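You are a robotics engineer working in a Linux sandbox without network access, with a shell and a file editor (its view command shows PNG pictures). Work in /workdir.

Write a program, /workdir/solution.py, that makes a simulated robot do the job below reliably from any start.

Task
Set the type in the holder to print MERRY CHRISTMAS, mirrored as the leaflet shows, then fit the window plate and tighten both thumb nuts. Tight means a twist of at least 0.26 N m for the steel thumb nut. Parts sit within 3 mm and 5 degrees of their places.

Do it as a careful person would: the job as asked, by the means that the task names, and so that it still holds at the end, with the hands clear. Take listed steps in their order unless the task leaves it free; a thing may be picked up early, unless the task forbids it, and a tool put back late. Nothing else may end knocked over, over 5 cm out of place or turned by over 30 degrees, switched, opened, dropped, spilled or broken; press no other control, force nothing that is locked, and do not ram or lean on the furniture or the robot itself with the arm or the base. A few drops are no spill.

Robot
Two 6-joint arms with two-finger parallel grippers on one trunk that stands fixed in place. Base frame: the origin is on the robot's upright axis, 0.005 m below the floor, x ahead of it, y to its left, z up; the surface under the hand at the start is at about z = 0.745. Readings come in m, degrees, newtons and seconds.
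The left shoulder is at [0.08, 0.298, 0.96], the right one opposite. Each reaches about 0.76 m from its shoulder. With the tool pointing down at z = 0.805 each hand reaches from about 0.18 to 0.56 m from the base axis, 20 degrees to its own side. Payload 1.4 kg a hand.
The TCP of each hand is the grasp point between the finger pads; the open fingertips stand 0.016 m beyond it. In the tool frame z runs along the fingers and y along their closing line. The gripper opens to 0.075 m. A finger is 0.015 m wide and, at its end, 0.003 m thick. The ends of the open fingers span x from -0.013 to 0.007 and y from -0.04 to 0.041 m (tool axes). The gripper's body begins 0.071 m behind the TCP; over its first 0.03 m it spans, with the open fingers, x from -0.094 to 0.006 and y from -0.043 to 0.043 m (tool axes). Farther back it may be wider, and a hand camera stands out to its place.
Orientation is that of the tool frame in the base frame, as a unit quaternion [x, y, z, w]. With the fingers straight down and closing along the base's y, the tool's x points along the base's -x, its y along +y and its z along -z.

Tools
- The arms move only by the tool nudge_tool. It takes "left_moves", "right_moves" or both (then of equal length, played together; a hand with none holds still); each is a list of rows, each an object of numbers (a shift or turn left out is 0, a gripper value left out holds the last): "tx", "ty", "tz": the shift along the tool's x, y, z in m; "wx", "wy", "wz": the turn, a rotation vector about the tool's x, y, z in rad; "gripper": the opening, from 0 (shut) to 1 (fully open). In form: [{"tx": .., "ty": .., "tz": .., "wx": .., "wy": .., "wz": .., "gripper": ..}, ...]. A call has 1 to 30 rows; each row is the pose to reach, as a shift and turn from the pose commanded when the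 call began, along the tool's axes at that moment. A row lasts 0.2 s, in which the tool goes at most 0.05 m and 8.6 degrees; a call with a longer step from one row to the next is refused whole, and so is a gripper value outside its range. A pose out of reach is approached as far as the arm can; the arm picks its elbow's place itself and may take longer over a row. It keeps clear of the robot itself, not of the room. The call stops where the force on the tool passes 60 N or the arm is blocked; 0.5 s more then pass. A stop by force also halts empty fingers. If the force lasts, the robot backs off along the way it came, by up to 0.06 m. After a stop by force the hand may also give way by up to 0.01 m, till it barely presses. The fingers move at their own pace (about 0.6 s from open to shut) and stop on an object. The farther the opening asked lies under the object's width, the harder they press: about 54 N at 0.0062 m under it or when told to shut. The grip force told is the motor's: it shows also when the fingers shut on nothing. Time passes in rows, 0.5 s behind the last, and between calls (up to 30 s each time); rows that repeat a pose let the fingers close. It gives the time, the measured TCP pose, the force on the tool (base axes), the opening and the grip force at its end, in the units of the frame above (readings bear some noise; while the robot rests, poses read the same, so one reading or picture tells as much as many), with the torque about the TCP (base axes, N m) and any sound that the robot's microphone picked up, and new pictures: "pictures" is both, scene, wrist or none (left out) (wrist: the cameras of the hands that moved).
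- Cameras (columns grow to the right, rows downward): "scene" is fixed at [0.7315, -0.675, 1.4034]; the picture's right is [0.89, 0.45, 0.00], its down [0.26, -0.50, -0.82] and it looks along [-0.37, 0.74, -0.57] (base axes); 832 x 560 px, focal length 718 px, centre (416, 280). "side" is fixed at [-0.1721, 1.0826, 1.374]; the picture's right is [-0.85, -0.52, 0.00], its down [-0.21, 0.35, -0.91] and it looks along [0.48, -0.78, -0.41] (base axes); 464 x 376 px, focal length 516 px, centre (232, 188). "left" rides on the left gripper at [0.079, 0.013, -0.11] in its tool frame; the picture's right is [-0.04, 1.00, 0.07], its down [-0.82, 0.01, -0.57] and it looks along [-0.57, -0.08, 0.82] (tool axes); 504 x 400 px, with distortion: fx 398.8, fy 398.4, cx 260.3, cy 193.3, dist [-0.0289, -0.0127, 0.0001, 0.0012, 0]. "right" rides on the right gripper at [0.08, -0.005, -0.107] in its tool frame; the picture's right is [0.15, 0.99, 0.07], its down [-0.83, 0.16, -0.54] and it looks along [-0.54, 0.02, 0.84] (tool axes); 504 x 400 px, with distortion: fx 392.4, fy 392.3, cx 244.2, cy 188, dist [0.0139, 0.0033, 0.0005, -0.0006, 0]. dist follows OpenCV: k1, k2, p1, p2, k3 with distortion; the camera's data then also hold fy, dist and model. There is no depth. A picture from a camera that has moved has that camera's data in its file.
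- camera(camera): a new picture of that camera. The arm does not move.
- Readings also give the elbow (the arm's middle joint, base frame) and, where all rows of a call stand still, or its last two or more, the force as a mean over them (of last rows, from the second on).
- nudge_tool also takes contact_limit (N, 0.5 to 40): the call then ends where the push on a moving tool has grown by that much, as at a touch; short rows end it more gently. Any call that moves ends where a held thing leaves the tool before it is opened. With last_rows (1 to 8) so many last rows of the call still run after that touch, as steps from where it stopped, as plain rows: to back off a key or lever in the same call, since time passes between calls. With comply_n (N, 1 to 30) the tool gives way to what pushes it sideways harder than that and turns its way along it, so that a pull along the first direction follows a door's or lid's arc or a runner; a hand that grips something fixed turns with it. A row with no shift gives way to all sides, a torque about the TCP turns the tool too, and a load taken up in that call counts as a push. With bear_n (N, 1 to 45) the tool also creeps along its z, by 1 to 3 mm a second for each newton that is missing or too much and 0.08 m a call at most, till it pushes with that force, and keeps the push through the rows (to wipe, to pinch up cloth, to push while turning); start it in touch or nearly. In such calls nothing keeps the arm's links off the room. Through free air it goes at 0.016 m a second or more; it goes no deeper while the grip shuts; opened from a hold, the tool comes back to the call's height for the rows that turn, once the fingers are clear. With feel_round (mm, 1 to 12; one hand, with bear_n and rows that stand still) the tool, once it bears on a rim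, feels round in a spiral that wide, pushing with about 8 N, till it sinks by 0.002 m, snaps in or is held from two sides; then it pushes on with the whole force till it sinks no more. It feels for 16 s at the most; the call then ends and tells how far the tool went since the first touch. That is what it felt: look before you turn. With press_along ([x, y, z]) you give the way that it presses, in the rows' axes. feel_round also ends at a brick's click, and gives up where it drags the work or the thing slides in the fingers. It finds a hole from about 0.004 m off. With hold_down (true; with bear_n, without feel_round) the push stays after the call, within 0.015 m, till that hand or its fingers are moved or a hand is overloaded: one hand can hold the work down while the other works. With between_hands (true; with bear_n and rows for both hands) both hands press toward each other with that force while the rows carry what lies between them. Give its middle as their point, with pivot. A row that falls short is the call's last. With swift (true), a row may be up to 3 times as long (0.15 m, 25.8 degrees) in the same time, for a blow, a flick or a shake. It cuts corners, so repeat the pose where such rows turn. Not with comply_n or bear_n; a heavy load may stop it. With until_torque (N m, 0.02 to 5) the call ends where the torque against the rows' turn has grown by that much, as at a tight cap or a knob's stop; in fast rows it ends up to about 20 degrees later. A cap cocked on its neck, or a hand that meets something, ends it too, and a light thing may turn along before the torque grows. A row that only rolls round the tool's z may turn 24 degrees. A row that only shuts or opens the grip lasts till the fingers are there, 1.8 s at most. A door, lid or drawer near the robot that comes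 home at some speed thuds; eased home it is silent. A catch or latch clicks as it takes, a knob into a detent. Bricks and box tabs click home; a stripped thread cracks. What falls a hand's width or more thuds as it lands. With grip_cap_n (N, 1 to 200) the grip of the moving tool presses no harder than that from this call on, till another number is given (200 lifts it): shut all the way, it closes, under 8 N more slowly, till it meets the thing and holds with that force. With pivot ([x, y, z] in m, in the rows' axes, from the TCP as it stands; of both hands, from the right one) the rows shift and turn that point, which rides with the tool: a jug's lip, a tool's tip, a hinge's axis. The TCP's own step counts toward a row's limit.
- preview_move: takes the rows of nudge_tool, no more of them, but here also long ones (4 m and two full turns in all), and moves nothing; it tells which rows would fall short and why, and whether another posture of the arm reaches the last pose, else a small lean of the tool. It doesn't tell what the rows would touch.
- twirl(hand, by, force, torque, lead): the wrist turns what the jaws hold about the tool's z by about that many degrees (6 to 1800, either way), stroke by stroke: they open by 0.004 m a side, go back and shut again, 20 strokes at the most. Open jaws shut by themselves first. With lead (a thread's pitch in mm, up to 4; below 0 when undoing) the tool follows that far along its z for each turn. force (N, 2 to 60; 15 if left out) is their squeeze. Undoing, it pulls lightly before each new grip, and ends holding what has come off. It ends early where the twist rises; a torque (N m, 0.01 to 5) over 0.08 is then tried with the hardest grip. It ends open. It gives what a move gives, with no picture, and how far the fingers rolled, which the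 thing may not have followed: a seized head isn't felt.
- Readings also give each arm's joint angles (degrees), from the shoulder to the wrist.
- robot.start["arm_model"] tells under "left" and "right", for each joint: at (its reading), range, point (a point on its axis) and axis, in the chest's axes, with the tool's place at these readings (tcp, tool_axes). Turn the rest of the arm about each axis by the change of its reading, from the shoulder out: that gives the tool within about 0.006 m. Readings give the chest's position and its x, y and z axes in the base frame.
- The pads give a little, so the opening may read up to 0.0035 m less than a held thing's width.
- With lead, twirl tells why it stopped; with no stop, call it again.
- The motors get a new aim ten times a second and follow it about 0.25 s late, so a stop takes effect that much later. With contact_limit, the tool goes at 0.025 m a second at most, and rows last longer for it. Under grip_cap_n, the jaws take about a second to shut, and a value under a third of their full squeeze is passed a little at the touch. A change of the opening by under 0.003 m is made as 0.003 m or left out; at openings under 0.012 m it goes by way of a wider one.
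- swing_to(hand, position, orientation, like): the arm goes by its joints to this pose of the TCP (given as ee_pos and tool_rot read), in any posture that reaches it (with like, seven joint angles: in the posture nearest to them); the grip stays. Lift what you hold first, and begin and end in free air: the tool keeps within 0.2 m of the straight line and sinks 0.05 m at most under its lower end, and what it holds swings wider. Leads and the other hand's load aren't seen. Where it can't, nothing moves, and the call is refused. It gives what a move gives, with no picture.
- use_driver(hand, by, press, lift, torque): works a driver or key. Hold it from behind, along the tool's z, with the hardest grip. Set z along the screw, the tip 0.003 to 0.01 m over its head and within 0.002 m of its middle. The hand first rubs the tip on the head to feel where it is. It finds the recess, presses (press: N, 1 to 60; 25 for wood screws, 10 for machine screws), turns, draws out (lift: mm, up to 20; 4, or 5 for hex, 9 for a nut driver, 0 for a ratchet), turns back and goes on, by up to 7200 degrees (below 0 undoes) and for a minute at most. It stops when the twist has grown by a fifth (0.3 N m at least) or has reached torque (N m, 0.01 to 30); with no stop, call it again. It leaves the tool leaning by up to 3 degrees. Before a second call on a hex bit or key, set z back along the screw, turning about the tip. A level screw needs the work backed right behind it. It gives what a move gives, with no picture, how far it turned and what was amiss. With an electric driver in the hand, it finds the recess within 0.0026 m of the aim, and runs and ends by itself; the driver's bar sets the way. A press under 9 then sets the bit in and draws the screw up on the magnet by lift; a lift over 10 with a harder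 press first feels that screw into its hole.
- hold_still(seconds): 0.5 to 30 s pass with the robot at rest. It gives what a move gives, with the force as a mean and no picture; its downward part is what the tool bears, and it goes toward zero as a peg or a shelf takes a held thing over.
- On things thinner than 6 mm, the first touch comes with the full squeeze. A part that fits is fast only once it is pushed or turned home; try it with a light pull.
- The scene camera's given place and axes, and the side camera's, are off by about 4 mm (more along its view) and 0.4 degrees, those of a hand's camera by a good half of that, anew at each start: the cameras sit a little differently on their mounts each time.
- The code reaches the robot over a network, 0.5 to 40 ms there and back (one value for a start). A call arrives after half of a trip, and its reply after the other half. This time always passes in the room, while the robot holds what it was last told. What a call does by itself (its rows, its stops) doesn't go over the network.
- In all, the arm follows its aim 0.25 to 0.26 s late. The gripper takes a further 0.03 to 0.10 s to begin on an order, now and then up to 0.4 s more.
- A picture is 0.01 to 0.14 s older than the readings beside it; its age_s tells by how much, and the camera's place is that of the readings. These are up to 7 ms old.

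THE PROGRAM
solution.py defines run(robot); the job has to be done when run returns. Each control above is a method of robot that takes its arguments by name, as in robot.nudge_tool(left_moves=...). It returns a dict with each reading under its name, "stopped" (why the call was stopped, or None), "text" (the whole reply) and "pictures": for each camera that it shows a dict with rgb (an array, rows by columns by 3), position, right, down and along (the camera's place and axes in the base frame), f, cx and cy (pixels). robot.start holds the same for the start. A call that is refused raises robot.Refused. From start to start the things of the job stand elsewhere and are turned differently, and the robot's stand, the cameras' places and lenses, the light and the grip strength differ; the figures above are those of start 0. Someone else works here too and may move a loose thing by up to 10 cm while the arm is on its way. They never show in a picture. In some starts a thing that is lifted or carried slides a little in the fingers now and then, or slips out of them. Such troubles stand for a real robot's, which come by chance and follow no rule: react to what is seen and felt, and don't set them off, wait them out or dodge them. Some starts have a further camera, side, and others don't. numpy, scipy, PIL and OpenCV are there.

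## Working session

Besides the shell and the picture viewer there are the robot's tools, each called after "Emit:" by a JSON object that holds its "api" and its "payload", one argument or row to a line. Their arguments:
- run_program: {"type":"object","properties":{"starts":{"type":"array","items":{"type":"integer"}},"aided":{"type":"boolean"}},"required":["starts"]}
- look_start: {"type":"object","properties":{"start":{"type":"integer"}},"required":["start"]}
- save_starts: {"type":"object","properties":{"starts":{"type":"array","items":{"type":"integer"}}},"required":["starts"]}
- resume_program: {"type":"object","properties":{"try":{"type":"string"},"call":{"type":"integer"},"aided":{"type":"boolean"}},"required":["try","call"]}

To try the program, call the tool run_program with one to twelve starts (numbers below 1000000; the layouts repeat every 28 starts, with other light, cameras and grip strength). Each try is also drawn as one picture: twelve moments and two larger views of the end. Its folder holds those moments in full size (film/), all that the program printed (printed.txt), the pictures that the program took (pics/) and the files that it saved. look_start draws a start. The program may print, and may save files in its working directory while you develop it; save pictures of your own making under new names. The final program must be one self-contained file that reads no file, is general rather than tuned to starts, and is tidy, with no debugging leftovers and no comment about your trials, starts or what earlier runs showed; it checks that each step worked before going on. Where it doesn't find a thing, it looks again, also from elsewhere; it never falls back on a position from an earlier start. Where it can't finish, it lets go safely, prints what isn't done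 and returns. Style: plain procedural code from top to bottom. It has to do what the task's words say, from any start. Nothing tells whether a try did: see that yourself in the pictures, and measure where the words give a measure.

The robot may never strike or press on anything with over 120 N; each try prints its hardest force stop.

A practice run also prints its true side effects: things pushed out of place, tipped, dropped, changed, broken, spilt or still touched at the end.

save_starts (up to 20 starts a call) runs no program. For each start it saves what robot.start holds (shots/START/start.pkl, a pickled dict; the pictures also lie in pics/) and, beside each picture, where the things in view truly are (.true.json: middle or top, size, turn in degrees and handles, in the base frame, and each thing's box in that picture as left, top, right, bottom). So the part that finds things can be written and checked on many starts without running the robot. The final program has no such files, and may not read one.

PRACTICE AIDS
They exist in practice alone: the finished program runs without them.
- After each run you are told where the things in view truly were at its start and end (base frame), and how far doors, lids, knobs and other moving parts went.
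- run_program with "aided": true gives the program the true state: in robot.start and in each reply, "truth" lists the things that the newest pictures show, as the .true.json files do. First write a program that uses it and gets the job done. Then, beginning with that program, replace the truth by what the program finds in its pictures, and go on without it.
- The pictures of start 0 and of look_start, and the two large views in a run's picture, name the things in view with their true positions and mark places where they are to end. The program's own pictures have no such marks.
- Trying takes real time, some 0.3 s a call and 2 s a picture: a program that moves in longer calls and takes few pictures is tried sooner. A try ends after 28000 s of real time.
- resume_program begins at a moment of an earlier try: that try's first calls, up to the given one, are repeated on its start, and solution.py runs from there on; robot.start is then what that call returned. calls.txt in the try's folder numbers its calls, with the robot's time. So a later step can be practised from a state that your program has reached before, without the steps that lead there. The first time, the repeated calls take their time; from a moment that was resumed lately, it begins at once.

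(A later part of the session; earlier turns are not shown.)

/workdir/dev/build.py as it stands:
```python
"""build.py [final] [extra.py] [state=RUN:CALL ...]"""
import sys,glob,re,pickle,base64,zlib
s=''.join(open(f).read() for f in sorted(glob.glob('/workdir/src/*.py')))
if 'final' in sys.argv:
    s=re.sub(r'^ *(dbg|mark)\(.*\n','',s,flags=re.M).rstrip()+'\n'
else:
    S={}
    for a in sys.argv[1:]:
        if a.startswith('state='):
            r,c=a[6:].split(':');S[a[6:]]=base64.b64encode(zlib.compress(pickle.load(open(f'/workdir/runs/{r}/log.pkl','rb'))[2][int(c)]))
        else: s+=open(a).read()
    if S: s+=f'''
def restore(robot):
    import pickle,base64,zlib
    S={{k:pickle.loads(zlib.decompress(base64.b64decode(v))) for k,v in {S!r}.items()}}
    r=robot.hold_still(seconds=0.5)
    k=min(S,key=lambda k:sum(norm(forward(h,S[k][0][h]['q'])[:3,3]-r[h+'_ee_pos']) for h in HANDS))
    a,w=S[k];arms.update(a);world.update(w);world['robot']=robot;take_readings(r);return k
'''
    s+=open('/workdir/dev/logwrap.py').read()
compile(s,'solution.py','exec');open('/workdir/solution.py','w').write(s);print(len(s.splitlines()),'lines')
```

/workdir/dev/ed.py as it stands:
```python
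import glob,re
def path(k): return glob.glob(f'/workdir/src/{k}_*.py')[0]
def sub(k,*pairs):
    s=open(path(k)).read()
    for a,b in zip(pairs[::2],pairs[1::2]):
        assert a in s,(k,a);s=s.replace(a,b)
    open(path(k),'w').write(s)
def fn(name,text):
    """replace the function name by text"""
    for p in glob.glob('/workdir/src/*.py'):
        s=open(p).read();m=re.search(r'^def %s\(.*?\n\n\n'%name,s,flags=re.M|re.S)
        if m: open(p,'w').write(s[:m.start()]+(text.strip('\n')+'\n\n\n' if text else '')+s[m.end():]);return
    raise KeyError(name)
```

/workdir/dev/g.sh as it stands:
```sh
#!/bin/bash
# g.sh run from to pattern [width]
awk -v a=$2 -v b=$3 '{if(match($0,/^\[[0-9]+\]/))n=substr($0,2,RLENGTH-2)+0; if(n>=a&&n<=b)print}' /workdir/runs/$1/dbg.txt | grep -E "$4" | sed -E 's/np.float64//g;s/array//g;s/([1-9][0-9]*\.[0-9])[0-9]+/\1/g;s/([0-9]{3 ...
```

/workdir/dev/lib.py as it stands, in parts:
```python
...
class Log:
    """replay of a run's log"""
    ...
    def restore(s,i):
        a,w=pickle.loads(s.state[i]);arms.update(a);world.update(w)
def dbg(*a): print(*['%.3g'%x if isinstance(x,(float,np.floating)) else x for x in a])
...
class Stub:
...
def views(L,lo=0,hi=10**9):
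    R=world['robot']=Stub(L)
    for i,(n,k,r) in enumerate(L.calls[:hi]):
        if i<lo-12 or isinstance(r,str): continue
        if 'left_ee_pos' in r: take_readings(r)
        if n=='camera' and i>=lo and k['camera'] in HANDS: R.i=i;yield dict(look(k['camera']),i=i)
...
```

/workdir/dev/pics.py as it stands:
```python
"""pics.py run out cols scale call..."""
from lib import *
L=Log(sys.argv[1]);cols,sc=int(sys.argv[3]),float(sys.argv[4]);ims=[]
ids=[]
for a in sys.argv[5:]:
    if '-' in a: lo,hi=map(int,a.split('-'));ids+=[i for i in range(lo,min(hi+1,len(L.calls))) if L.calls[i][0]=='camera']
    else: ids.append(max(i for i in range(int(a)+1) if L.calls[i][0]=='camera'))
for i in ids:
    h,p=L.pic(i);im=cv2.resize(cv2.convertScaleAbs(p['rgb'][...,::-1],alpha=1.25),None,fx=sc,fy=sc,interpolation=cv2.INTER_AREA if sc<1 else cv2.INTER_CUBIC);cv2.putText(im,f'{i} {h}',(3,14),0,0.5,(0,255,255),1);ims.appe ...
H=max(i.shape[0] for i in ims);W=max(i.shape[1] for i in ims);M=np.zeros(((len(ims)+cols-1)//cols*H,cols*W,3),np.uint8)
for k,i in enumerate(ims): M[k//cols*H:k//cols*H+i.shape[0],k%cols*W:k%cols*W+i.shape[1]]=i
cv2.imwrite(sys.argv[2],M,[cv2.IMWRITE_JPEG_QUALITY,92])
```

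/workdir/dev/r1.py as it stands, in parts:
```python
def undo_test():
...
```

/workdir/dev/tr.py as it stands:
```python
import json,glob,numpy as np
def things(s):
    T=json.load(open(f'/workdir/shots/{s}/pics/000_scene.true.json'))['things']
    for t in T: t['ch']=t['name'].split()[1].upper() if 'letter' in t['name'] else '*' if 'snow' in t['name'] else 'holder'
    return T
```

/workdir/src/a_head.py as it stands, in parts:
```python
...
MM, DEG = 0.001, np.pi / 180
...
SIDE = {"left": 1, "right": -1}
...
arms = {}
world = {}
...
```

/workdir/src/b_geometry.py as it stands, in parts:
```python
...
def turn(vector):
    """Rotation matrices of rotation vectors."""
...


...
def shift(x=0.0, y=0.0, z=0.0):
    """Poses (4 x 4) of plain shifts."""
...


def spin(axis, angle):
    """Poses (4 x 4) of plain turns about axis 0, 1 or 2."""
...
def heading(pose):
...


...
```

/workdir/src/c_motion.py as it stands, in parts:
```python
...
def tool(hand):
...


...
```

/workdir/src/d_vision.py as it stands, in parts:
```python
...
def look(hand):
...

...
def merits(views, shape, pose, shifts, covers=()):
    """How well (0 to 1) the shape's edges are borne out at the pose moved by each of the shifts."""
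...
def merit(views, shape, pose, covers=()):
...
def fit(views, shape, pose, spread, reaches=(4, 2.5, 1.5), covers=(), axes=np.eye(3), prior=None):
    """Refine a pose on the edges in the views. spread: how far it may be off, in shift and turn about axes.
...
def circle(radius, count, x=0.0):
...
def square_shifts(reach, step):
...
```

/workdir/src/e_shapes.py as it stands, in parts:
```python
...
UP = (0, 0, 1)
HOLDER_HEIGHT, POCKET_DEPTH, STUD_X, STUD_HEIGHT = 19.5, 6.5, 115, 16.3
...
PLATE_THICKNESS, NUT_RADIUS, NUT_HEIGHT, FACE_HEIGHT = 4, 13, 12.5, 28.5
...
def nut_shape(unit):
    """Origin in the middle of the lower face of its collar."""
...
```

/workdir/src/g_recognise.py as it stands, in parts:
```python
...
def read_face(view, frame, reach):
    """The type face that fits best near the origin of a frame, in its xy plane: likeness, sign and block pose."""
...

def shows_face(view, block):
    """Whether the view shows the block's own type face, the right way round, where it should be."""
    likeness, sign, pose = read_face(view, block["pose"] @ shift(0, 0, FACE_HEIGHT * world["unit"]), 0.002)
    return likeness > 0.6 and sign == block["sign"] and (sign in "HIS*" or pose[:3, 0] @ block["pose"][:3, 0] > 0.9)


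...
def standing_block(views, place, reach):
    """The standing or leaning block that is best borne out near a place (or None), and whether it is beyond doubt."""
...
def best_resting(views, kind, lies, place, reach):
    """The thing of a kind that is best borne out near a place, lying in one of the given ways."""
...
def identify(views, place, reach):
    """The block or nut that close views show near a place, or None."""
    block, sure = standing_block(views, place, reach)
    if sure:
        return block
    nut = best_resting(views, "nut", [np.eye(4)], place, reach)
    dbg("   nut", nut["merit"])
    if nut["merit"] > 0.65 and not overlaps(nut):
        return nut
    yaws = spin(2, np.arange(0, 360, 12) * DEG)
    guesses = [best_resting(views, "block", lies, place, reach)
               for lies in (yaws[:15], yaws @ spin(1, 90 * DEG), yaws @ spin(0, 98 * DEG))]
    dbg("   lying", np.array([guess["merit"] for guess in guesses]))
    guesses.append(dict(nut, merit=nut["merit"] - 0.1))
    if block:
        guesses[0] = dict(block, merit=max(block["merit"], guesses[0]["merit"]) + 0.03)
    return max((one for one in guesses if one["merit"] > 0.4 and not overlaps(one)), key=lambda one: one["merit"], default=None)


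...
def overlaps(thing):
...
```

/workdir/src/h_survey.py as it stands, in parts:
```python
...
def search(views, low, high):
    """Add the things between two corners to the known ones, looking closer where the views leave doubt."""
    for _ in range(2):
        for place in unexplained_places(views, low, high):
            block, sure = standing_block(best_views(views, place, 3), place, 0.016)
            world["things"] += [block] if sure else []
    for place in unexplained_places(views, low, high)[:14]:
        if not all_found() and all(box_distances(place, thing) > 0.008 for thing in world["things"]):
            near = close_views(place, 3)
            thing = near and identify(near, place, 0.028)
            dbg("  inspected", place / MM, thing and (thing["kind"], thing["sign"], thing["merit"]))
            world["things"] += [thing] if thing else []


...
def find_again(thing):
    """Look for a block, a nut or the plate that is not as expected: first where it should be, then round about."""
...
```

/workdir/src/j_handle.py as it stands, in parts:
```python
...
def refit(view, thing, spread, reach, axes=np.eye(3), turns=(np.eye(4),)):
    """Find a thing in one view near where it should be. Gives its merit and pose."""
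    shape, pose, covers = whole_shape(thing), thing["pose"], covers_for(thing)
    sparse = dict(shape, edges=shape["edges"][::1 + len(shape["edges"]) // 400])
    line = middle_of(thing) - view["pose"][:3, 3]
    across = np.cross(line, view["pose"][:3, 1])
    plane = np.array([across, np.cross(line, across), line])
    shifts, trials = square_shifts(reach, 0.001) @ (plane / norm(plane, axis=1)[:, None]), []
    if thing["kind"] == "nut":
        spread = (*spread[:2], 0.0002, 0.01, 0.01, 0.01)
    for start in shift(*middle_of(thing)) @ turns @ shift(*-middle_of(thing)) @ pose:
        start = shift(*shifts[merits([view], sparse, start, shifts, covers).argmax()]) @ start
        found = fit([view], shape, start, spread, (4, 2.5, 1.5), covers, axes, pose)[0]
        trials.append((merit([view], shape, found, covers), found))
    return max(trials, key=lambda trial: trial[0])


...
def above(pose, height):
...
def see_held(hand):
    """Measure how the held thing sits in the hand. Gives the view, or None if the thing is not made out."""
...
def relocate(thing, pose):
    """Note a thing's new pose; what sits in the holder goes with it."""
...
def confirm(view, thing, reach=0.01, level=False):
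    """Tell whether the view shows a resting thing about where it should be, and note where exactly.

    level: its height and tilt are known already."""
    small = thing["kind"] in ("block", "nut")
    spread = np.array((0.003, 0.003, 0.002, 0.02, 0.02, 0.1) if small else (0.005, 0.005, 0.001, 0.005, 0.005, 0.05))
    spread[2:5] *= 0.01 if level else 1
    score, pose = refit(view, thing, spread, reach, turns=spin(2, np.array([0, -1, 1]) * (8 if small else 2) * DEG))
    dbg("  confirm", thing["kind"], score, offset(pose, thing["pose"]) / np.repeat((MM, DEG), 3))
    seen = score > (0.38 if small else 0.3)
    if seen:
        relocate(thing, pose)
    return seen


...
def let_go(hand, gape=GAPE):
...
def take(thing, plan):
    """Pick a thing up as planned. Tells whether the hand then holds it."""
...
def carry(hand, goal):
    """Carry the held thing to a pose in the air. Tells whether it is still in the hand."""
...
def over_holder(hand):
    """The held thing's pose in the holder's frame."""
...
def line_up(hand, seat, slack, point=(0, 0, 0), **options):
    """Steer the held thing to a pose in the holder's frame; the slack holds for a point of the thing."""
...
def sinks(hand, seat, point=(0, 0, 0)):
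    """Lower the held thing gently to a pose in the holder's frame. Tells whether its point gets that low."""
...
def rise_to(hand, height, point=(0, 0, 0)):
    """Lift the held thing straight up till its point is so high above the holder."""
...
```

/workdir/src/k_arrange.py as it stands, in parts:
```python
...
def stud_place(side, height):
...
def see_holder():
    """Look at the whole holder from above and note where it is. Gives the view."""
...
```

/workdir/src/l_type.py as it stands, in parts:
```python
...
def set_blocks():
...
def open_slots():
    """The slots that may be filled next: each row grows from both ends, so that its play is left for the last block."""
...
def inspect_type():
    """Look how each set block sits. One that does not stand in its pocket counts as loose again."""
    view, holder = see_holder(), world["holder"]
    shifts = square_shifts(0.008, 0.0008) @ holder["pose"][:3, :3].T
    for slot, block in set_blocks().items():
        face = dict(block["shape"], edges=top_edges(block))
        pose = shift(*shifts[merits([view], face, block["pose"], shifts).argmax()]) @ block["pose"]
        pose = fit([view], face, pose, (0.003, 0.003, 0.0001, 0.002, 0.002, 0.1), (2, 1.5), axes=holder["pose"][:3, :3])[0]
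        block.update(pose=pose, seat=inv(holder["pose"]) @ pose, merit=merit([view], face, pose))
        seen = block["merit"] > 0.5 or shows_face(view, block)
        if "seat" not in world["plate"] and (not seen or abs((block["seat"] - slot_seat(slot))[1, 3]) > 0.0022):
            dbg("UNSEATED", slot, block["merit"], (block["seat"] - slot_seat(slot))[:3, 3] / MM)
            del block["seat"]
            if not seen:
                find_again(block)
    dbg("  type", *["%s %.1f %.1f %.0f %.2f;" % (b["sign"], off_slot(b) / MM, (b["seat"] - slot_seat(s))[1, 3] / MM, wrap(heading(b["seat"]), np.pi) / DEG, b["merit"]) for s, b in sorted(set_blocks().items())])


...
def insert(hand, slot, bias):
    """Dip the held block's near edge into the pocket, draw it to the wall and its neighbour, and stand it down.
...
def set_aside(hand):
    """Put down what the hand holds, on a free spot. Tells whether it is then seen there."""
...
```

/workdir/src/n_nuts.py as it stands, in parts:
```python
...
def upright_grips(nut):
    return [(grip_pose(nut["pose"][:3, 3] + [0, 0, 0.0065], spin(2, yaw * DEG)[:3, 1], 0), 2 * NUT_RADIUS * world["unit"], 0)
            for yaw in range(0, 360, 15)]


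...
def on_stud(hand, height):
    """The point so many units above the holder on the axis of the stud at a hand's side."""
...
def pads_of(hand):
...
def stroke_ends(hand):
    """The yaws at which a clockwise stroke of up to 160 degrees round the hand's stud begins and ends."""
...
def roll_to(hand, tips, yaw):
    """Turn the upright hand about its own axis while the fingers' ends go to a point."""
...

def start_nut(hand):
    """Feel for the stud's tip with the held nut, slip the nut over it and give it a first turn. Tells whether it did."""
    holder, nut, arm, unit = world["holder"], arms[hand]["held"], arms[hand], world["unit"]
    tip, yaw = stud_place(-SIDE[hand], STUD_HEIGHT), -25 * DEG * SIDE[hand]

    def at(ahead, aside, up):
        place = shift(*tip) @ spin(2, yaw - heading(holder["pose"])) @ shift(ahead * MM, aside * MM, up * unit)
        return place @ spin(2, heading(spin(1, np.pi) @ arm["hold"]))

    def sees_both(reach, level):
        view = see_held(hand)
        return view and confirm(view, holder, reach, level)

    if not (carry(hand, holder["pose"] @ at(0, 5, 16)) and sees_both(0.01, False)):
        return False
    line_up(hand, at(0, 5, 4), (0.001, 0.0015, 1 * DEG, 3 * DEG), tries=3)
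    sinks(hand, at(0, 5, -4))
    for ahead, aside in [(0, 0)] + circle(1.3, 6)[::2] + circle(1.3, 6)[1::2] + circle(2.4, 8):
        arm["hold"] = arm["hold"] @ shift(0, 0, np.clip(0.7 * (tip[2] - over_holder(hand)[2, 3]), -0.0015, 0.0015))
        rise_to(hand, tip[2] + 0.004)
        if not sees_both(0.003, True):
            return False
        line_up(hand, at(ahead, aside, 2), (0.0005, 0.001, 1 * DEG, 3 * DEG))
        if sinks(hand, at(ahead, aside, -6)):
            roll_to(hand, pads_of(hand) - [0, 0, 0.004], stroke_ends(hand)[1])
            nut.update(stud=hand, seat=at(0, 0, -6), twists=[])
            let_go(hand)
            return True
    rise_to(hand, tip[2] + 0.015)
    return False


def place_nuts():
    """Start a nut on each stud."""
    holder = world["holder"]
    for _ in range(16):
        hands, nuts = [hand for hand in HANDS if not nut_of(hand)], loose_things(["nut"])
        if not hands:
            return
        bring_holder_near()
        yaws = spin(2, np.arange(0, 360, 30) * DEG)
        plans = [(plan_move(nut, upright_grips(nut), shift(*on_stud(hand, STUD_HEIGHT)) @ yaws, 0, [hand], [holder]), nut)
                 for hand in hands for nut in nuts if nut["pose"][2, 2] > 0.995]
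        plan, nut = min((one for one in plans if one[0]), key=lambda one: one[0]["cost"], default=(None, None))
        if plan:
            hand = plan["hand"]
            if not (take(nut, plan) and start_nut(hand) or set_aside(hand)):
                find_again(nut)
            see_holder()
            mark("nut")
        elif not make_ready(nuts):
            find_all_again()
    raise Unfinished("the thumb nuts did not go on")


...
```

View /tmp/a.png

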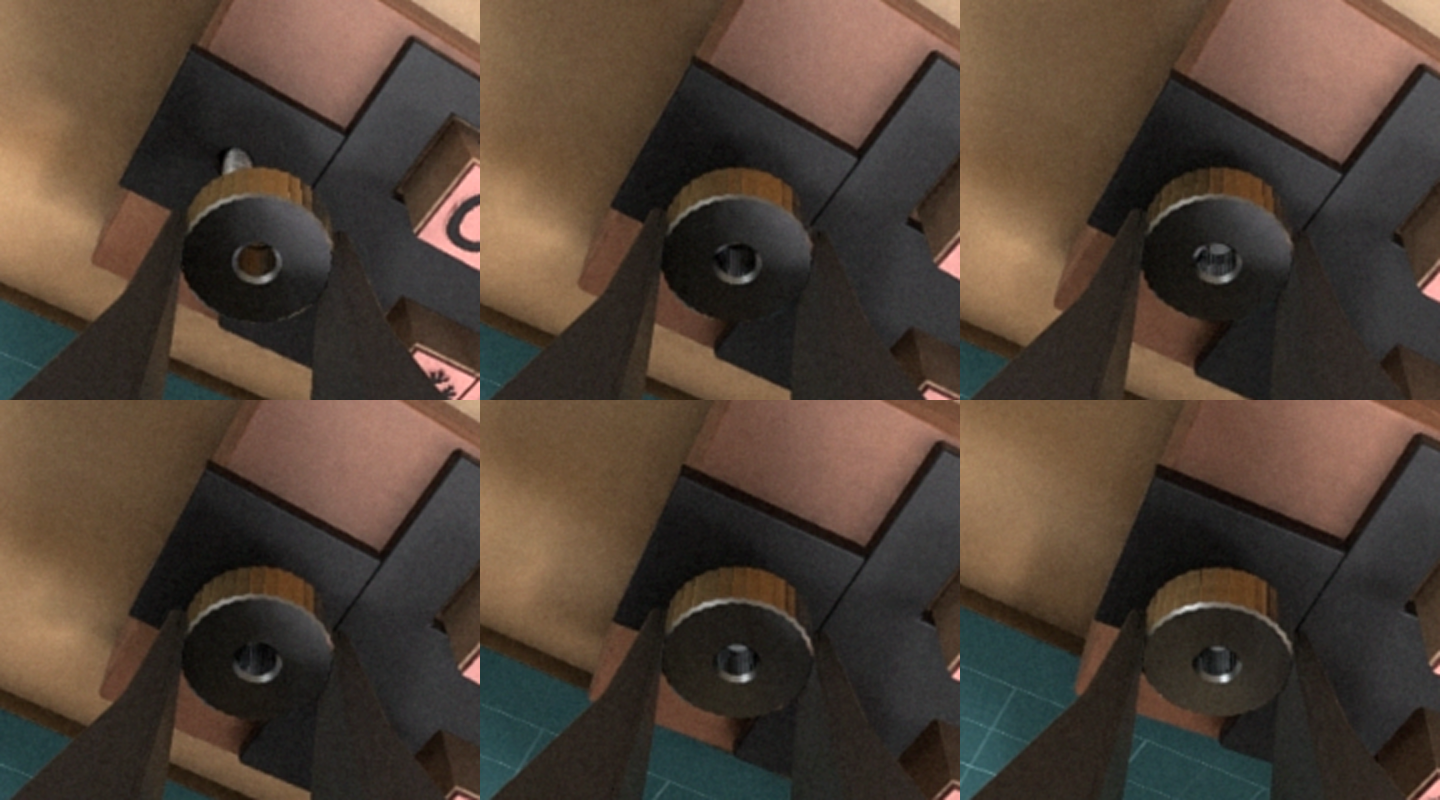

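```bash
cd /workdir/dev && cat > t3.py <<'E'
from lib import *
import lib
lib.dbg=lambda *a:0
T=[]
for run,k,lo,hi in (('026_start9',48,58,118),('024_start1',57,64,79),('024_start1',93,100,123),('023_start1',None,70,146)):
    L=Log(run);k=k or max(i for i in L.state if i<lo);L.restore(k);u=world['unit'];sh=nut_shape(u);H=world['holder'];print(run)
    for v in views(L,lo,hi):
        h=v['hand']
        if not 0.02<arms[h]['width']<0.03 or norm((pads_of(h)-on_stud(h,20)))>0.04: continue
        sc,pose=refit(v,H,(.005,.005,.004,.02,.02,.05),0.01);relocate(H,pose)
        t=tool(h);g=t@shift(-0.002,0,0.018)@spin(1,np.pi)
        S=np.array([(x,0,z) for x in np.arange(-8,8,.5) for z in np.arange(-6,6,.5)])*MM@t[:3,:3].T
        g=shift(*S[merits([v],sh,g,S).argmax()])@g;g=fit([v],sh,g,(.01,.01,.01,.01,.01,.001))[0]
        S=(square_shifts(0.001, 0.0005)[:, None]*[0,1,0] + np.arange(-0.002, 0.04, 0.0005)[:, None] * UP).reshape(-1, 3)
        m=merits([v],sh,shift(*on_stud(h,0)),S)
        print(v['i']+1,h,'holder %.2f z %.1f'%(sc,pose[2,3]/MM),'nut %.2f in hand'%merit([v],sh,g),(inv(t)@g)[:3,3]/MM,'vs stud',(g[:3,3]-on_stud(h,0))/u,'tips z %.1f'%((pads_of(h)-on_stud(h,0))[2]/u),'on axis %.2f %.1f'%(m.max(),S[m.argmax(),2]/u))
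E
python t3.py
```

```text
026_start9
60 right holder 0.65 z 761.6 nut 0.52 in hand [-0.28  0.71 24.15] vs stud [-2.48  5.83 28.44] tips z 36.0 on axis 0.22 29.5
66 right holder 0.61 z 761.9 nut 0.52 in hand [ 1.38  0.22 22.15] vs stud [ 1.17  2.45 15.43] tips z 21.2 on axis 0.43 17.8
75 right holder 0.63 z 761.9 nut 0.51 in hand [ 1.33  0.23 22.27] vs stud [ 0.21  1.34 10.56] tips z 16.4 on axis 0.51 11.2
84 right holder 0.61 z 761.6 nut 0.52 in hand [ 0.96  0.32 22.98] vs stud [ 2.75  1.97 17.11] tips z 23.7 on axis 0.49 22.0
93 right holder 0.63 z 761.7 nut 0.53 in hand [ 1.17  0.41 22.62] vs stud [ 1.39  2.58 11.54] tips z 17.8 on axis 0.45 14.0
102 right holder 0.62 z 761.5 nut 0.52 in hand [ 0.74  0.39 23.4 ] vs stud [ 2.69  2.39 14.69] tips z 21.7 on axis 0.50 18.7
111 right holder 0.63 z 761.3 nut 0.53 in hand [ 0.49  0.49 23.67] vs stud [ 2.18  2.28 14.31] tips z 21.6 on axis 0.55 17.3
117 right holder 0.63 z 761.9 nut 0.45 in hand [-0.98  0.55 25.82] vs stud [ 4.12  3.36 13.45] tips z 22.7 on axis 0.49 18.2
024_start1
66 right holder 0.70 z 760.9 nut 0.65 in hand [-3.01  0.56 21.46] vs stud [-0.5  11.12 27.94] tips z 33.5 on axis 0.17 36.9
70 right holder 0.68 z 761.0 nut 0.60 in hand [-2.83  0.57 21.15] vs stud [-1.5   3.36 16.48] tips z 21.7 on axis 0.23 29.3
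024_start1
102 left holder 0.60 z 761.9 nut 0.46 in hand [ 1.05  0.   18.64] vs stud [-1.23  5.09 28.83] tips z 31.4 on axis 0.23 13.6
106 left holder 0.57 z 762.7 nut 0.53 in hand [ 0.9  -0.03 18.61] vs stud [ 3.53  6.65 16.44] tips z 19.0 on axis 0.24 35.9
115 left holder 0.60 z 761.8 nut 0.56 in hand [ 1.44 -0.12 17.92] vs stud [-0.58 -1.12 18.7 ] tips z 20.6 on axis 0.54 17.7
023_start1
73 right holder 0.69 z 761.2 nut 0.62 in hand [-2.24  0.71 21.94] vs stud [-1.37 10.18 27.43] tips z 33.4 on axis 0.18 37.4
78 right holder 0.68 z 761.0 nut 0.60 in hand [-0.87  0.79 20.27] vs stud [-3.92  4.2  16.15] tips z 20.5 on axis 0.20 24.2
83 right holder 0.66 z 761.0 nut 0.63 in hand [ 0.59  0.7  18.43] vs stud [ 0.86 -0.07 18.92] tips z 21.4 on axis 0.65 20.2
89 right holder 0.66 z 760.6 nut 0.60 in hand [-2.39  0.6  22.15] vs stud [ 1.81  0.79 16.61] tips z 22.8 on axis 0.61 19.2
95 right holder 0.66 z 760.7 nut 0.65 in hand [-2.32  0.58 21.98] vs stud [ 3.59  1.44 16.62] tips z 22.6 on axis 0.60 21.2
131 left holder 0.60 z 762.3 nut 0.47 in hand [ 0.2  -0.   17.97] vs stud [-0.53  1.69 28.71] tips z 30.7 on axis 0.46 27.8
137 left holder 0.58 z 762.3 nut 0.43 in hand [ 0.02  0.04 18.19] vs stud [ 4.5  5.  20. ] tips z 22.2 on axis 0.25 37.4
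```

```bash
cd /workdir && python - <<'E'
import sys;sys.path.insert(0,'dev')
from ed import *
fn('start_nut','''
def start_nut(hand):
    """Slip the held nut over the stud and give it a first turn. Tells whether it did.

    The nut first touches the plate, which tells how high it is."""
    holder, nut, arm, unit = world["holder"], arms[hand]["held"], arms[hand], world["unit"]
    tip, corner = stud_place(-SIDE[hand], STUD_HEIGHT), np.array([-86 * SIDE[hand], 24, PLATE_THICKNESS]) * unit

    def at(place, x, y, up):
        yaw = heading(spin(1, np.pi) @ arm["hold"]) - heading(holder["pose"]) - 25 * DEG * SIDE[hand]
        return shift(*place + np.array([x, y, up]) * MM) @ spin(2, yaw)

    def sees_holder(reach, level):
        return arm["held"] and confirm(see_held(hand) or look(hand), holder, reach, level)

    if not (carry(hand, holder["pose"] @ at(corner, 0, 0, 30)) and sees_holder(0.01, False)):
        return False
    line_up(hand, at(corner, 0, 0, 20), (0.0015, 0.003, 1 * DEG, 3 * DEG), tries=2)
    sinks(hand, at(corner, 0, 0, -7))
    arm["hold"] = above(arm["hold"], np.clip(over_holder(hand)[2, 3] - corner[2], -0.007, 0.007))
    rise_to(hand, tip[2] + 0.007)
    line_up(hand, at(tip, 0, 0, 6), (0.003, 0.002, 1 * DEG, 3 * DEG), tries=2)
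    for x, y in [(0, 0)] + circle(1.5, 6)[::2] + circle(1.5, 6)[1::2] + circle(3, 8):
        if not sees_holder(0.004, True):
            return False
        line_up(hand, at(tip, x, y, 2.5), (0.0006, 0.001, 1 * DEG, 3 * DEG), tries=4)
        sinks(hand, at(tip, x, y, -8))
        if arm["held"] and over_holder(hand)[2, 3] < tip[2] - 0.003:
            roll_to(hand, pads_of(hand) - [0, 0, 0.004], stroke_ends(hand)[1])
            nut.update(stud=hand, seat=at(tip, 0, 0, -6), twists=[])
            let_go(hand)
            return True
        rise_to(hand, tip[2] + 0.004)
    return False
''')
sub('n','[0, 0, 0.0065]','[0, 0, 0.0055]','''            if not (take(nut, plan) and start_nut(hand) or set_aside(hand)):
                find_again(nut)
            see_holder()
''','''            known = take(nut, plan) and start_nut(hand) or set_aside(hand)
            see_holder()
            if not known:
                find_again(nut)
''')
sub('j','0.0002, 0.01, 0.01, 0.01)','0.0002, 0.002, 0.002, 0.002)')
E
cd dev && cat > t4.py <<'E'
from lib import *
import lib,re
lib.dbg=lambda *a:0
for s in (1,4,6,8,9,11,16,23):
    L=Log(f'021_start{s}');txt=open(f'../runs/021_start{s}/dbg.txt').read()
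    ks=[int(k) for k in re.findall(r'^\[(\d+)\]\s+type ',txt,flags=re.M)];n=0;bad=[];lk=[]
    for k in ks:
        if k not in L.state: continue
        L.restore(k);world['robot']=R=Stub(L);R.i=k-1;v=look(L.calls[k-1][1]['camera'])
        for sl,b in set_blocks().items():
            l,sg,p=read_face(v,b['pose']@shift(0,0,FACE_HEIGHT*world['unit']),0.002);n+=1;lk.append(l)
            d=p[:3,0]@b['pose'][:3,0]
            if sg!=b['sign'] or (sg not in 'HIS*' and d<0.9) or l<0.6: bad.append((k,b['sign'],sg,round(float(l),2),round(float(d),1),round(float(b['merit']),2)))
    print(s,n,np.percentile(lk,(0,5,50)),len(bad),bad[:8])
E
python t4.py
```

```text
1 191 [0.88 0.9  0.95] 0 []
4 168 [0.71 0.92 0.95] 0 []
6 168 [0.86 0.89 0.94] 0 []
8 103 [0.   0.92 0.95] 2 [(531, 'S', 'A', 0.0, 1.0, 0.83), (531, 'A', 'E', 0.43, -0.8, 0.81)]
9 214 [0.45 0.84 0.95] 1 [(928, 'E', 'E', 0.45, 1.0, 0.75)]
11 113 [0.72 0.89 0.94] 0 []
16 45 [0.9  0.9  0.94] 0 []
23 350 [0.82 0.87 0.95] 0 []
```

```bash
cd /workdir && python - <<'E'
import sys;sys.path.insert(0,'dev')
from ed import *
fn('shows_face','''
def proof(view, block):
    """How clearly (up to 1) the view shows a type face where the block's should be; below 0 if it is not that face."""
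    likeness, sign, pose = read_face(view, block["pose"] @ shift(0, 0, FACE_HEIGHT * world["unit"]), 0.002)
    right = sign == block["sign"] and (sign in "HIS*" or pose[:3, 0] @ block["pose"][:3, 0] > 0.9)
    return likeness if right else -likeness
''')
sub('l','''        seen = block["merit"] > 0.5 or shows_face(view, block)
''','''        seen = proof(view, block) > (-0.85 if block["merit"] > 0.5 else 0.6)
''')
sub('j','''    seen = score > (0.38 if small else 0.3)
''','''    seen = score > (0.38 if small else 0.3) and not (thing["sign"] and proof(view, dict(thing, pose=pose)) < -0.85)
''')
sub('g','''    block, sure = standing_block(views, place, reach)
    if sure:
        return block
    nut = best_resting(views, "nut", [np.eye(4)], place, reach)
    dbg("   nut", nut["merit"])
''','''    nut = best_resting(views, "nut", [np.eye(4)], place, reach)
    dbg("   nut", nut["merit"])
    if not open_slots():
        return nut if nut["merit"] > 0.45 and not overlaps(nut) else None
    block, sure = standing_block(views, place, reach)
    if sure:
        return block
''')
sub('h','    for _ in range(2):\n        for place in unexplained','    for _ in range(2 if open_slots() else 0):\n        for place in unexplained')
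E
python dev/build.py dev/r1.py state=021_start1:883 state=021_start6:910 state=021_start9:707; python dev/names.py
```

```text
2470 lines
unused globals: []
unused locals undo_test {'first'}
long lines: 3
```

Emit:
{"api": "resume_program", "payload": {
  "try": "021_start9",
  "call": 707,
  "aided": true
}}

```text
start 9: the program ran to its end; ended at 1671 s after 217 calls; force stops 0; side effects: none; picture: runs/027_start9/film.png
truly, at the start (base frame, m): wooden type holder middle [0.556, -0.048, 0.765], turned -76.0 degrees; snowflake type block middle [0.404, 0.205, 0.746], turned -151.0 degrees; letter m type block middle [0.416, 0.086, 0.752], turned -136.0 degrees; letter e type block middle [0.737, -0.304, 0.76], turned -89.0 degrees; letter r type block middle [0.664, 0.261, 0.76], turned 142.0 degrees; letter r type block middle [0.544, 0.153, 0.76], turned 74.0 degrees; letter y type block middle [0.593, -0.212, 0.76], turned -109.0 degrees; snowflake type block middle [0.398, 0.314, 0.752], turned -49.0 degrees; letter c type block middle [0.469, 0.097, 0.76], turned 121.0 degrees; letter h type block middle [0.421, -0.047, 0.752], turned -171.0 degrees; letter r type block middle [0.307, 0.227, 0.752], turned -24.0 degrees; letter i type block middle [0.401, -0.223, 0.752], turned -36.0 degrees; letter s type block middle [0.412, 0.033, 0.752], turned -110.0 degrees; letter t type block middle [0.391, -0.368, 0.752], turned -10.0 degrees; letter m type block middle [0.503, 0.326, 0.752], turned -53.0 degrees; letter a type block middle [0.489, -0.129, 0.76], turned -172.0 degrees
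truly, at the end (base frame, m): wooden type holder middle [0.332, 0.013, 0.757], turned -95.0 degrees; snowflake type block middle [0.359, 0.065, 0.766], turned 84.0 degrees; letter m type block middle [0.312, 0.049, 0.766], turned -95.0 degrees; letter e type block middle [0.352, -0.008, 0.766], turned -95.0 degrees; letter r type block middle [0.354, 0.01, 0.766], turned -95.0 degrees; letter r type block middle [0.306, -0.023, 0.766], turned -95.0 degrees; letter y type block middle [0.357, 0.047, 0.766], turned -95.0 degrees; snowflake type block middle [0.349, -0.045, 0.766], turned -95.0 degrees; letter c type block middle [0.305, -0.061, 0.768], turned -95.0 degrees; letter h type block middle [0.305, -0.041, 0.766], turned 85.0 degrees; letter r type block middle [0.355, 0.029, 0.766], turned -95.0 degrees; letter i type block middle [0.308, -0.005, 0.766], turned 85.0 degrees; letter s type block middle [0.315, 0.086, 0.766], turned -95.0 degrees; letter t type block middle [0.311, 0.031, 0.766], turned -95.0 degrees; letter m type block middle [0.351, -0.026, 0.766], turned -95.0 degrees; letter a type block middle [0.314, 0.067, 0.766], turned -95.0 degrees
plate
ce_nuts
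    bring_holder_near()
    ~~~~~~~~~~~~~~~~~^^
  File "solution.py", line 1776, in bring_holder_near
    see_holder()
    ~~~~~~~~~~^^
  File "solution.py", line 1760, in see_holder
    raise Unfinished("the holder was lost from sight")
<run_path>.Unfinished: the holder was lost from sight

real 431 cpu 18
```

```bash
cd /workdir && dev/g.sh 027_start9 48 9999 "." 130 | grep -v steer | head -100
```

```text
[55] sight 0.53 [0.18 0.4 -0.96 0.12 0.34 -0.11]
[55] type * 0.7 -0.5 0 0.56; M 1.0 -0.1 1 0.70; E 1.3 -0.3 -0 0.80; R 0.3 0.0 -0 0.80; R -1.2 -0.1 0 0.77; Y -0.9 0.0 0 0.68; * 6.
[55] SHIFT (0, 6) 6.0 0.6
[58] confirm block 0.54 [-1.3 -6.5 -3.1 0.04 -0.04 0.03]
[60] sight 0.60 [0.83 2.8 -0.2 0.38 0.17 0.19]
[60] type * 0.8 -0.6 1 0.60; M 1.2 -0.3 -0 0.69; E 1.3 -0.5 1 0.79; R 0.3 -0.1 -0 0.80; R -1.1 -0.2 -0 0.76; Y -0.8 -0.1 0 0.68; *
[60] SHIFT (0, 6) 9.1 0.6
[63] confirm block 0.31 [-0.42 -8.7 2.4 -0.03 -0.19 -6.9]
[65] sight 0.61 [-0.98 -2.6 -0.52 -0.55 0.38 -0.11]
[65] type * 0.8 -0.7 1 0.56; M 1.1 -0.4 1 0.70; E 1.4 -0.5 0 0.79; R 0.3 -0.0 -0 0.80; R -1.1 -0.3 -0 0.76; Y -0.4 0.2 1 0.64; * 9
[65] SHIFT (0, 6) 9.3 0.6
[67] confirm block 0.32 [-0.45 -9.6 1.4 -1.1 -0.28 -6.]
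[69] sight 0.61 [0.03 -0.03 -0.21 0.04 0.07 -0.08]
[69] type * 0.8 -0.8 1 0.55; M 1.1 -0.4 0 0.68; E 1.3 -0.5 0 0.79; R 0.3 0.0 -0 0.79; R -1.1 -0.1 0 0.76; Y -0.5 0.2 1 0.64; * 9.4
[69] SHIFT (0, 6) 9.3 0.6
[71] confirm block 0.28 [0.11 -6.9 2.9 -0.25 -0.04 -10.0]
[73] sight 0.61 [0.43 -0.44 -0.12 -0.15 0.17 0.04]
[73] type * 0.8 -0.7 1 0.56; M 1.0 -0.5 1 0.69; E 1.3 -0.5 -0 0.79; R 0.3 -0.1 -1 0.80; R -1.2 -0.1 -0 0.76; Y -0.6 0.1 2 0.60; * 
[73] SHIFT (0, 6) 9.2 0.6
[75] confirm block 0.32 [-1.0 -9.4 1.5 -1.1 -0.5 -6.9]
[77] sight 0.61 [0.45 0.88 -0.45 0.11 0.08 -0.02]
[77] type * 0.8 -0.7 1 0.56; M 1.1 -0.5 0 0.69; E 1.3 -0.5 0 0.78; R 0.3 -0.0 -1 0.79; R -1.1 -0.1 -0 0.76; Y -0.5 0.2 2 0.66; * 9
[77] SHIFT (0, 6) 9.5 0.6
[79] confirm block 0.34 [-0.85 -8.2 3.5 -0.43 -0.24 -7.0]
[81] sight 0.61 [-0.15 -1.2 -0.02 -0.18 0.08 -0.13]
[81] type * 0.8 -0.6 1 0.58; M 1.1 -0.4 0 0.69; E 1.3 -0.5 0 0.80; R 0.3 0.0 -0 0.80; R -1.1 -0.1 -0 0.76; Y -0.5 0.2 2 0.66; * 17
[81] SHIFT (0, 6) 17.6 0.6
[83] confirm block 0.20 [0.85 -7.8 4.6 0.85 -0.36 -0.12]
[85] sight 0.61 [0.29 1.1 -0.6 0.09 0.2 0.17]
[85] type * 0.8 -0.6 1 0.57; M 1.1 -0.5 1 0.70; E 1.4 -0.5 0 0.79; R 0.3 -0.0 -0 0.80; R -1.1 -0.1 -0 0.77; Y -1.0 0.2 1 0.67; * 1
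[85] SHIFT (0, 6) 17.7 0.6
[87] confirm block 0.26 [1.1 0.12 3.4 -0.8 -0.49 -7.9]
[89] sight 0.62 [-0.21 -0.14 -0.28 -0.17 0.23 -0.12]
[89] type * 0.9 -0.7 1 0.58; M 1.3 -0.5 0 0.71; E 1.5 -0.5 0 0.80; R 0.4 -0.1 -0 0.80; R -1.1 -0.1 -1 0.78; Y -0.4 0.2 2 0.68; * 1
[89] MARK plate on
[89] TAKE nut None [603 -272 754] right 1.6 to [364 -120 780] lean 8.5e-07
[93] confirm nut 0.84 [1.7 -0.67 -0.14 -0.02 -0.02 -0.]
[98] gripped 27 27.8
[101] held 0.65 [1.3 1.0 0.1 0.01 0.04 0.]
[101] confirm holder 0.59 [0.03 1.4 0.4 0.85 -0.06 0.46]
[104] sinks [-3.4 3.4 23.6]
[108] held 0.39 [-1.7 0.54 -0.06 0. -0.02 -0.]
[108] confirm holder 0.45 [-1.0 1.0 0. 0. -0. -0.14]
[113] sinks [-0.77 6.7 12.9]
[115] held 0.34 [0.04 -0.89 -0.03 0. -0.01 0.]
[115] confirm holder 0.41 [-0.68 -0.17 -0. 0. -0. -0.22]
[120] sinks [-1.2 5.7 13.3]
[122] held 0.35 [-0.05 -0.18 -0.03 0. -0.01 0.]
[122] confirm holder 0.43 [-0.58 -0.09 -0. -0. -0. -0.31]
[127] sinks [0.19 3.2 13.2]
[129] held 0.36 [-0.02 -0.14 -0.03 0. -0.01 0.]
[129] confirm holder 0.43 [-2.1 1.2 0. 0. -0. -0.82]
[134] sinks [-0.21 2.4 12.7]
[136] held 0.35 [0.14 0.31 -0.03 0. -0.01 0.]
[136] confirm holder 0.42 [-5.4 1.1 -0. -0. -0. -1.7]
[141] sinks [-0.83 3.5 12.6]
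[143] held 0.34 [-0.1 -0.33 -0.03 0. -0.01 0.]
[143] confirm holder 0.40 [-2.8 0.25 -0. -0. -0. -0.93]
[148] sinks [-0.24 1.2 12.4]
[150] held 0.36 [0.07 0.19 -0.03 0. -0.01 -0.]
[150] confirm holder 0.39 [-4.7 2.1 -0. -0. -0. -2.1]
[155] sinks [-2.5 0.11 12.1]
[157] held 0.36 [-0.1 -0.2 -0.03 0. -0.01 0.]
[157] confirm holder 0.24 [-1.5 1.5 0. 0. -0. -2.3]
[159] held 0.27 [-0.13 1.1 -0.05 0. -0.02 -0.]
[163] confirm nut 0.56 [-4.9 1.8 -0.06 0. 0. 0.]
[165] sight 0.48 [-4.6 0.9 -0.22 -0.64 -0.25 -2.9]
[165] MARK nut
[165] IN WAY [] [0.37 0. 0.76]
[168] confirm holder 0.37 [-1.7 -1.2 -0.3 -0.18 0.03 0.34]
[173] gripped 0 12
[177] confirm holder 0.31 [-0.58 -5.6 -2.7 0.01 0.55 0.2]
[182] gripped 0 12
[187] sight 0.30 [-1.1 8.7 0.9 1.7 -1.3 0.59]
[197] sight 0.23 [4.2 2.1 -5.8 0.03 -0.91 1.0]
[217] sight 0.3 [-9.0 -1.5 1.0 4.2 -0.48 5.0]
[217] Traceback (most recent call last):
 File "solution.py", line 2467, in run
 try: _run(_Rec(robot))
 ~~~~^^^^^^^^^^^^^
 File "solution.py", line 2427, in run
 tighten_nuts();print('tight',[np.round(nut_of(h)['twists'],2).tolist() for h in HANDS])
 ~~~~~~~~~~~~^^
 File "solution.py", line 2355, in tighten_nuts
 place_nuts()
 ~~~~~~~~~~^^
 File "solution.py", line 2217, in place_nuts
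 bring_holder_near()
 ~~~~~~~~~~~~~~~~~^^
 File "solution.py", line 1776, in bring_holder_near
 see_holder()
 ~~~~~~~~~~^^
 File "solution.py", line 1760, in see_holder
 raise Unfinished("the holder was lost from sight")
<run_path>.Unfinished: the holder was lost from sight
```

```bash
cd /workdir && dev/g.sh 027_start9 16 55 "." 150 | head -60; cd dev; python pics.py 027_start9 /tmp/a.jpg 3 0.9 30-58 100 107 114
```

```text
[18] confirm plate 0.63 [-1.3 -0.5 0.78 -0.08 0.36 -0.01]
[20] steer [-0.66 1.0 -1.3 0.1 0.16 0.16]
[21] steer [1.2 0.23 -0.9 -0.11 -0.31 0.11]
[22] steer [-4.6 1.2 -4.2 -0.01 0.77 0.]
[23] gripped 21.3 22
[25] STOPPED stopped in row 16 (left hand): the held thing left the tool; the commanded pose is now the measured one
[25] SAID nudge_tool {'stopped in row 16 (left hand)': 'the held thing left the tool; the commanded pose is now the measured one'}
[25] MARK plate
[55] sight 0.53 [0.18 0.4 -0.96 0.12 0.34 -0.11]
[55] type * 0.7 -0.5 0 0.56; M 1.0 -0.1 1 0.70; E 1.3 -0.3 -0 0.80; R 0.3 0.0 -0 0.80; R -1.2 -0.1 0 0.77; Y -0.9 0.0 0 0.68; * 6.1 3.3 0 0.25; C 0.4 
[55] SHIFT (0, 6) 6.0 0.6
```

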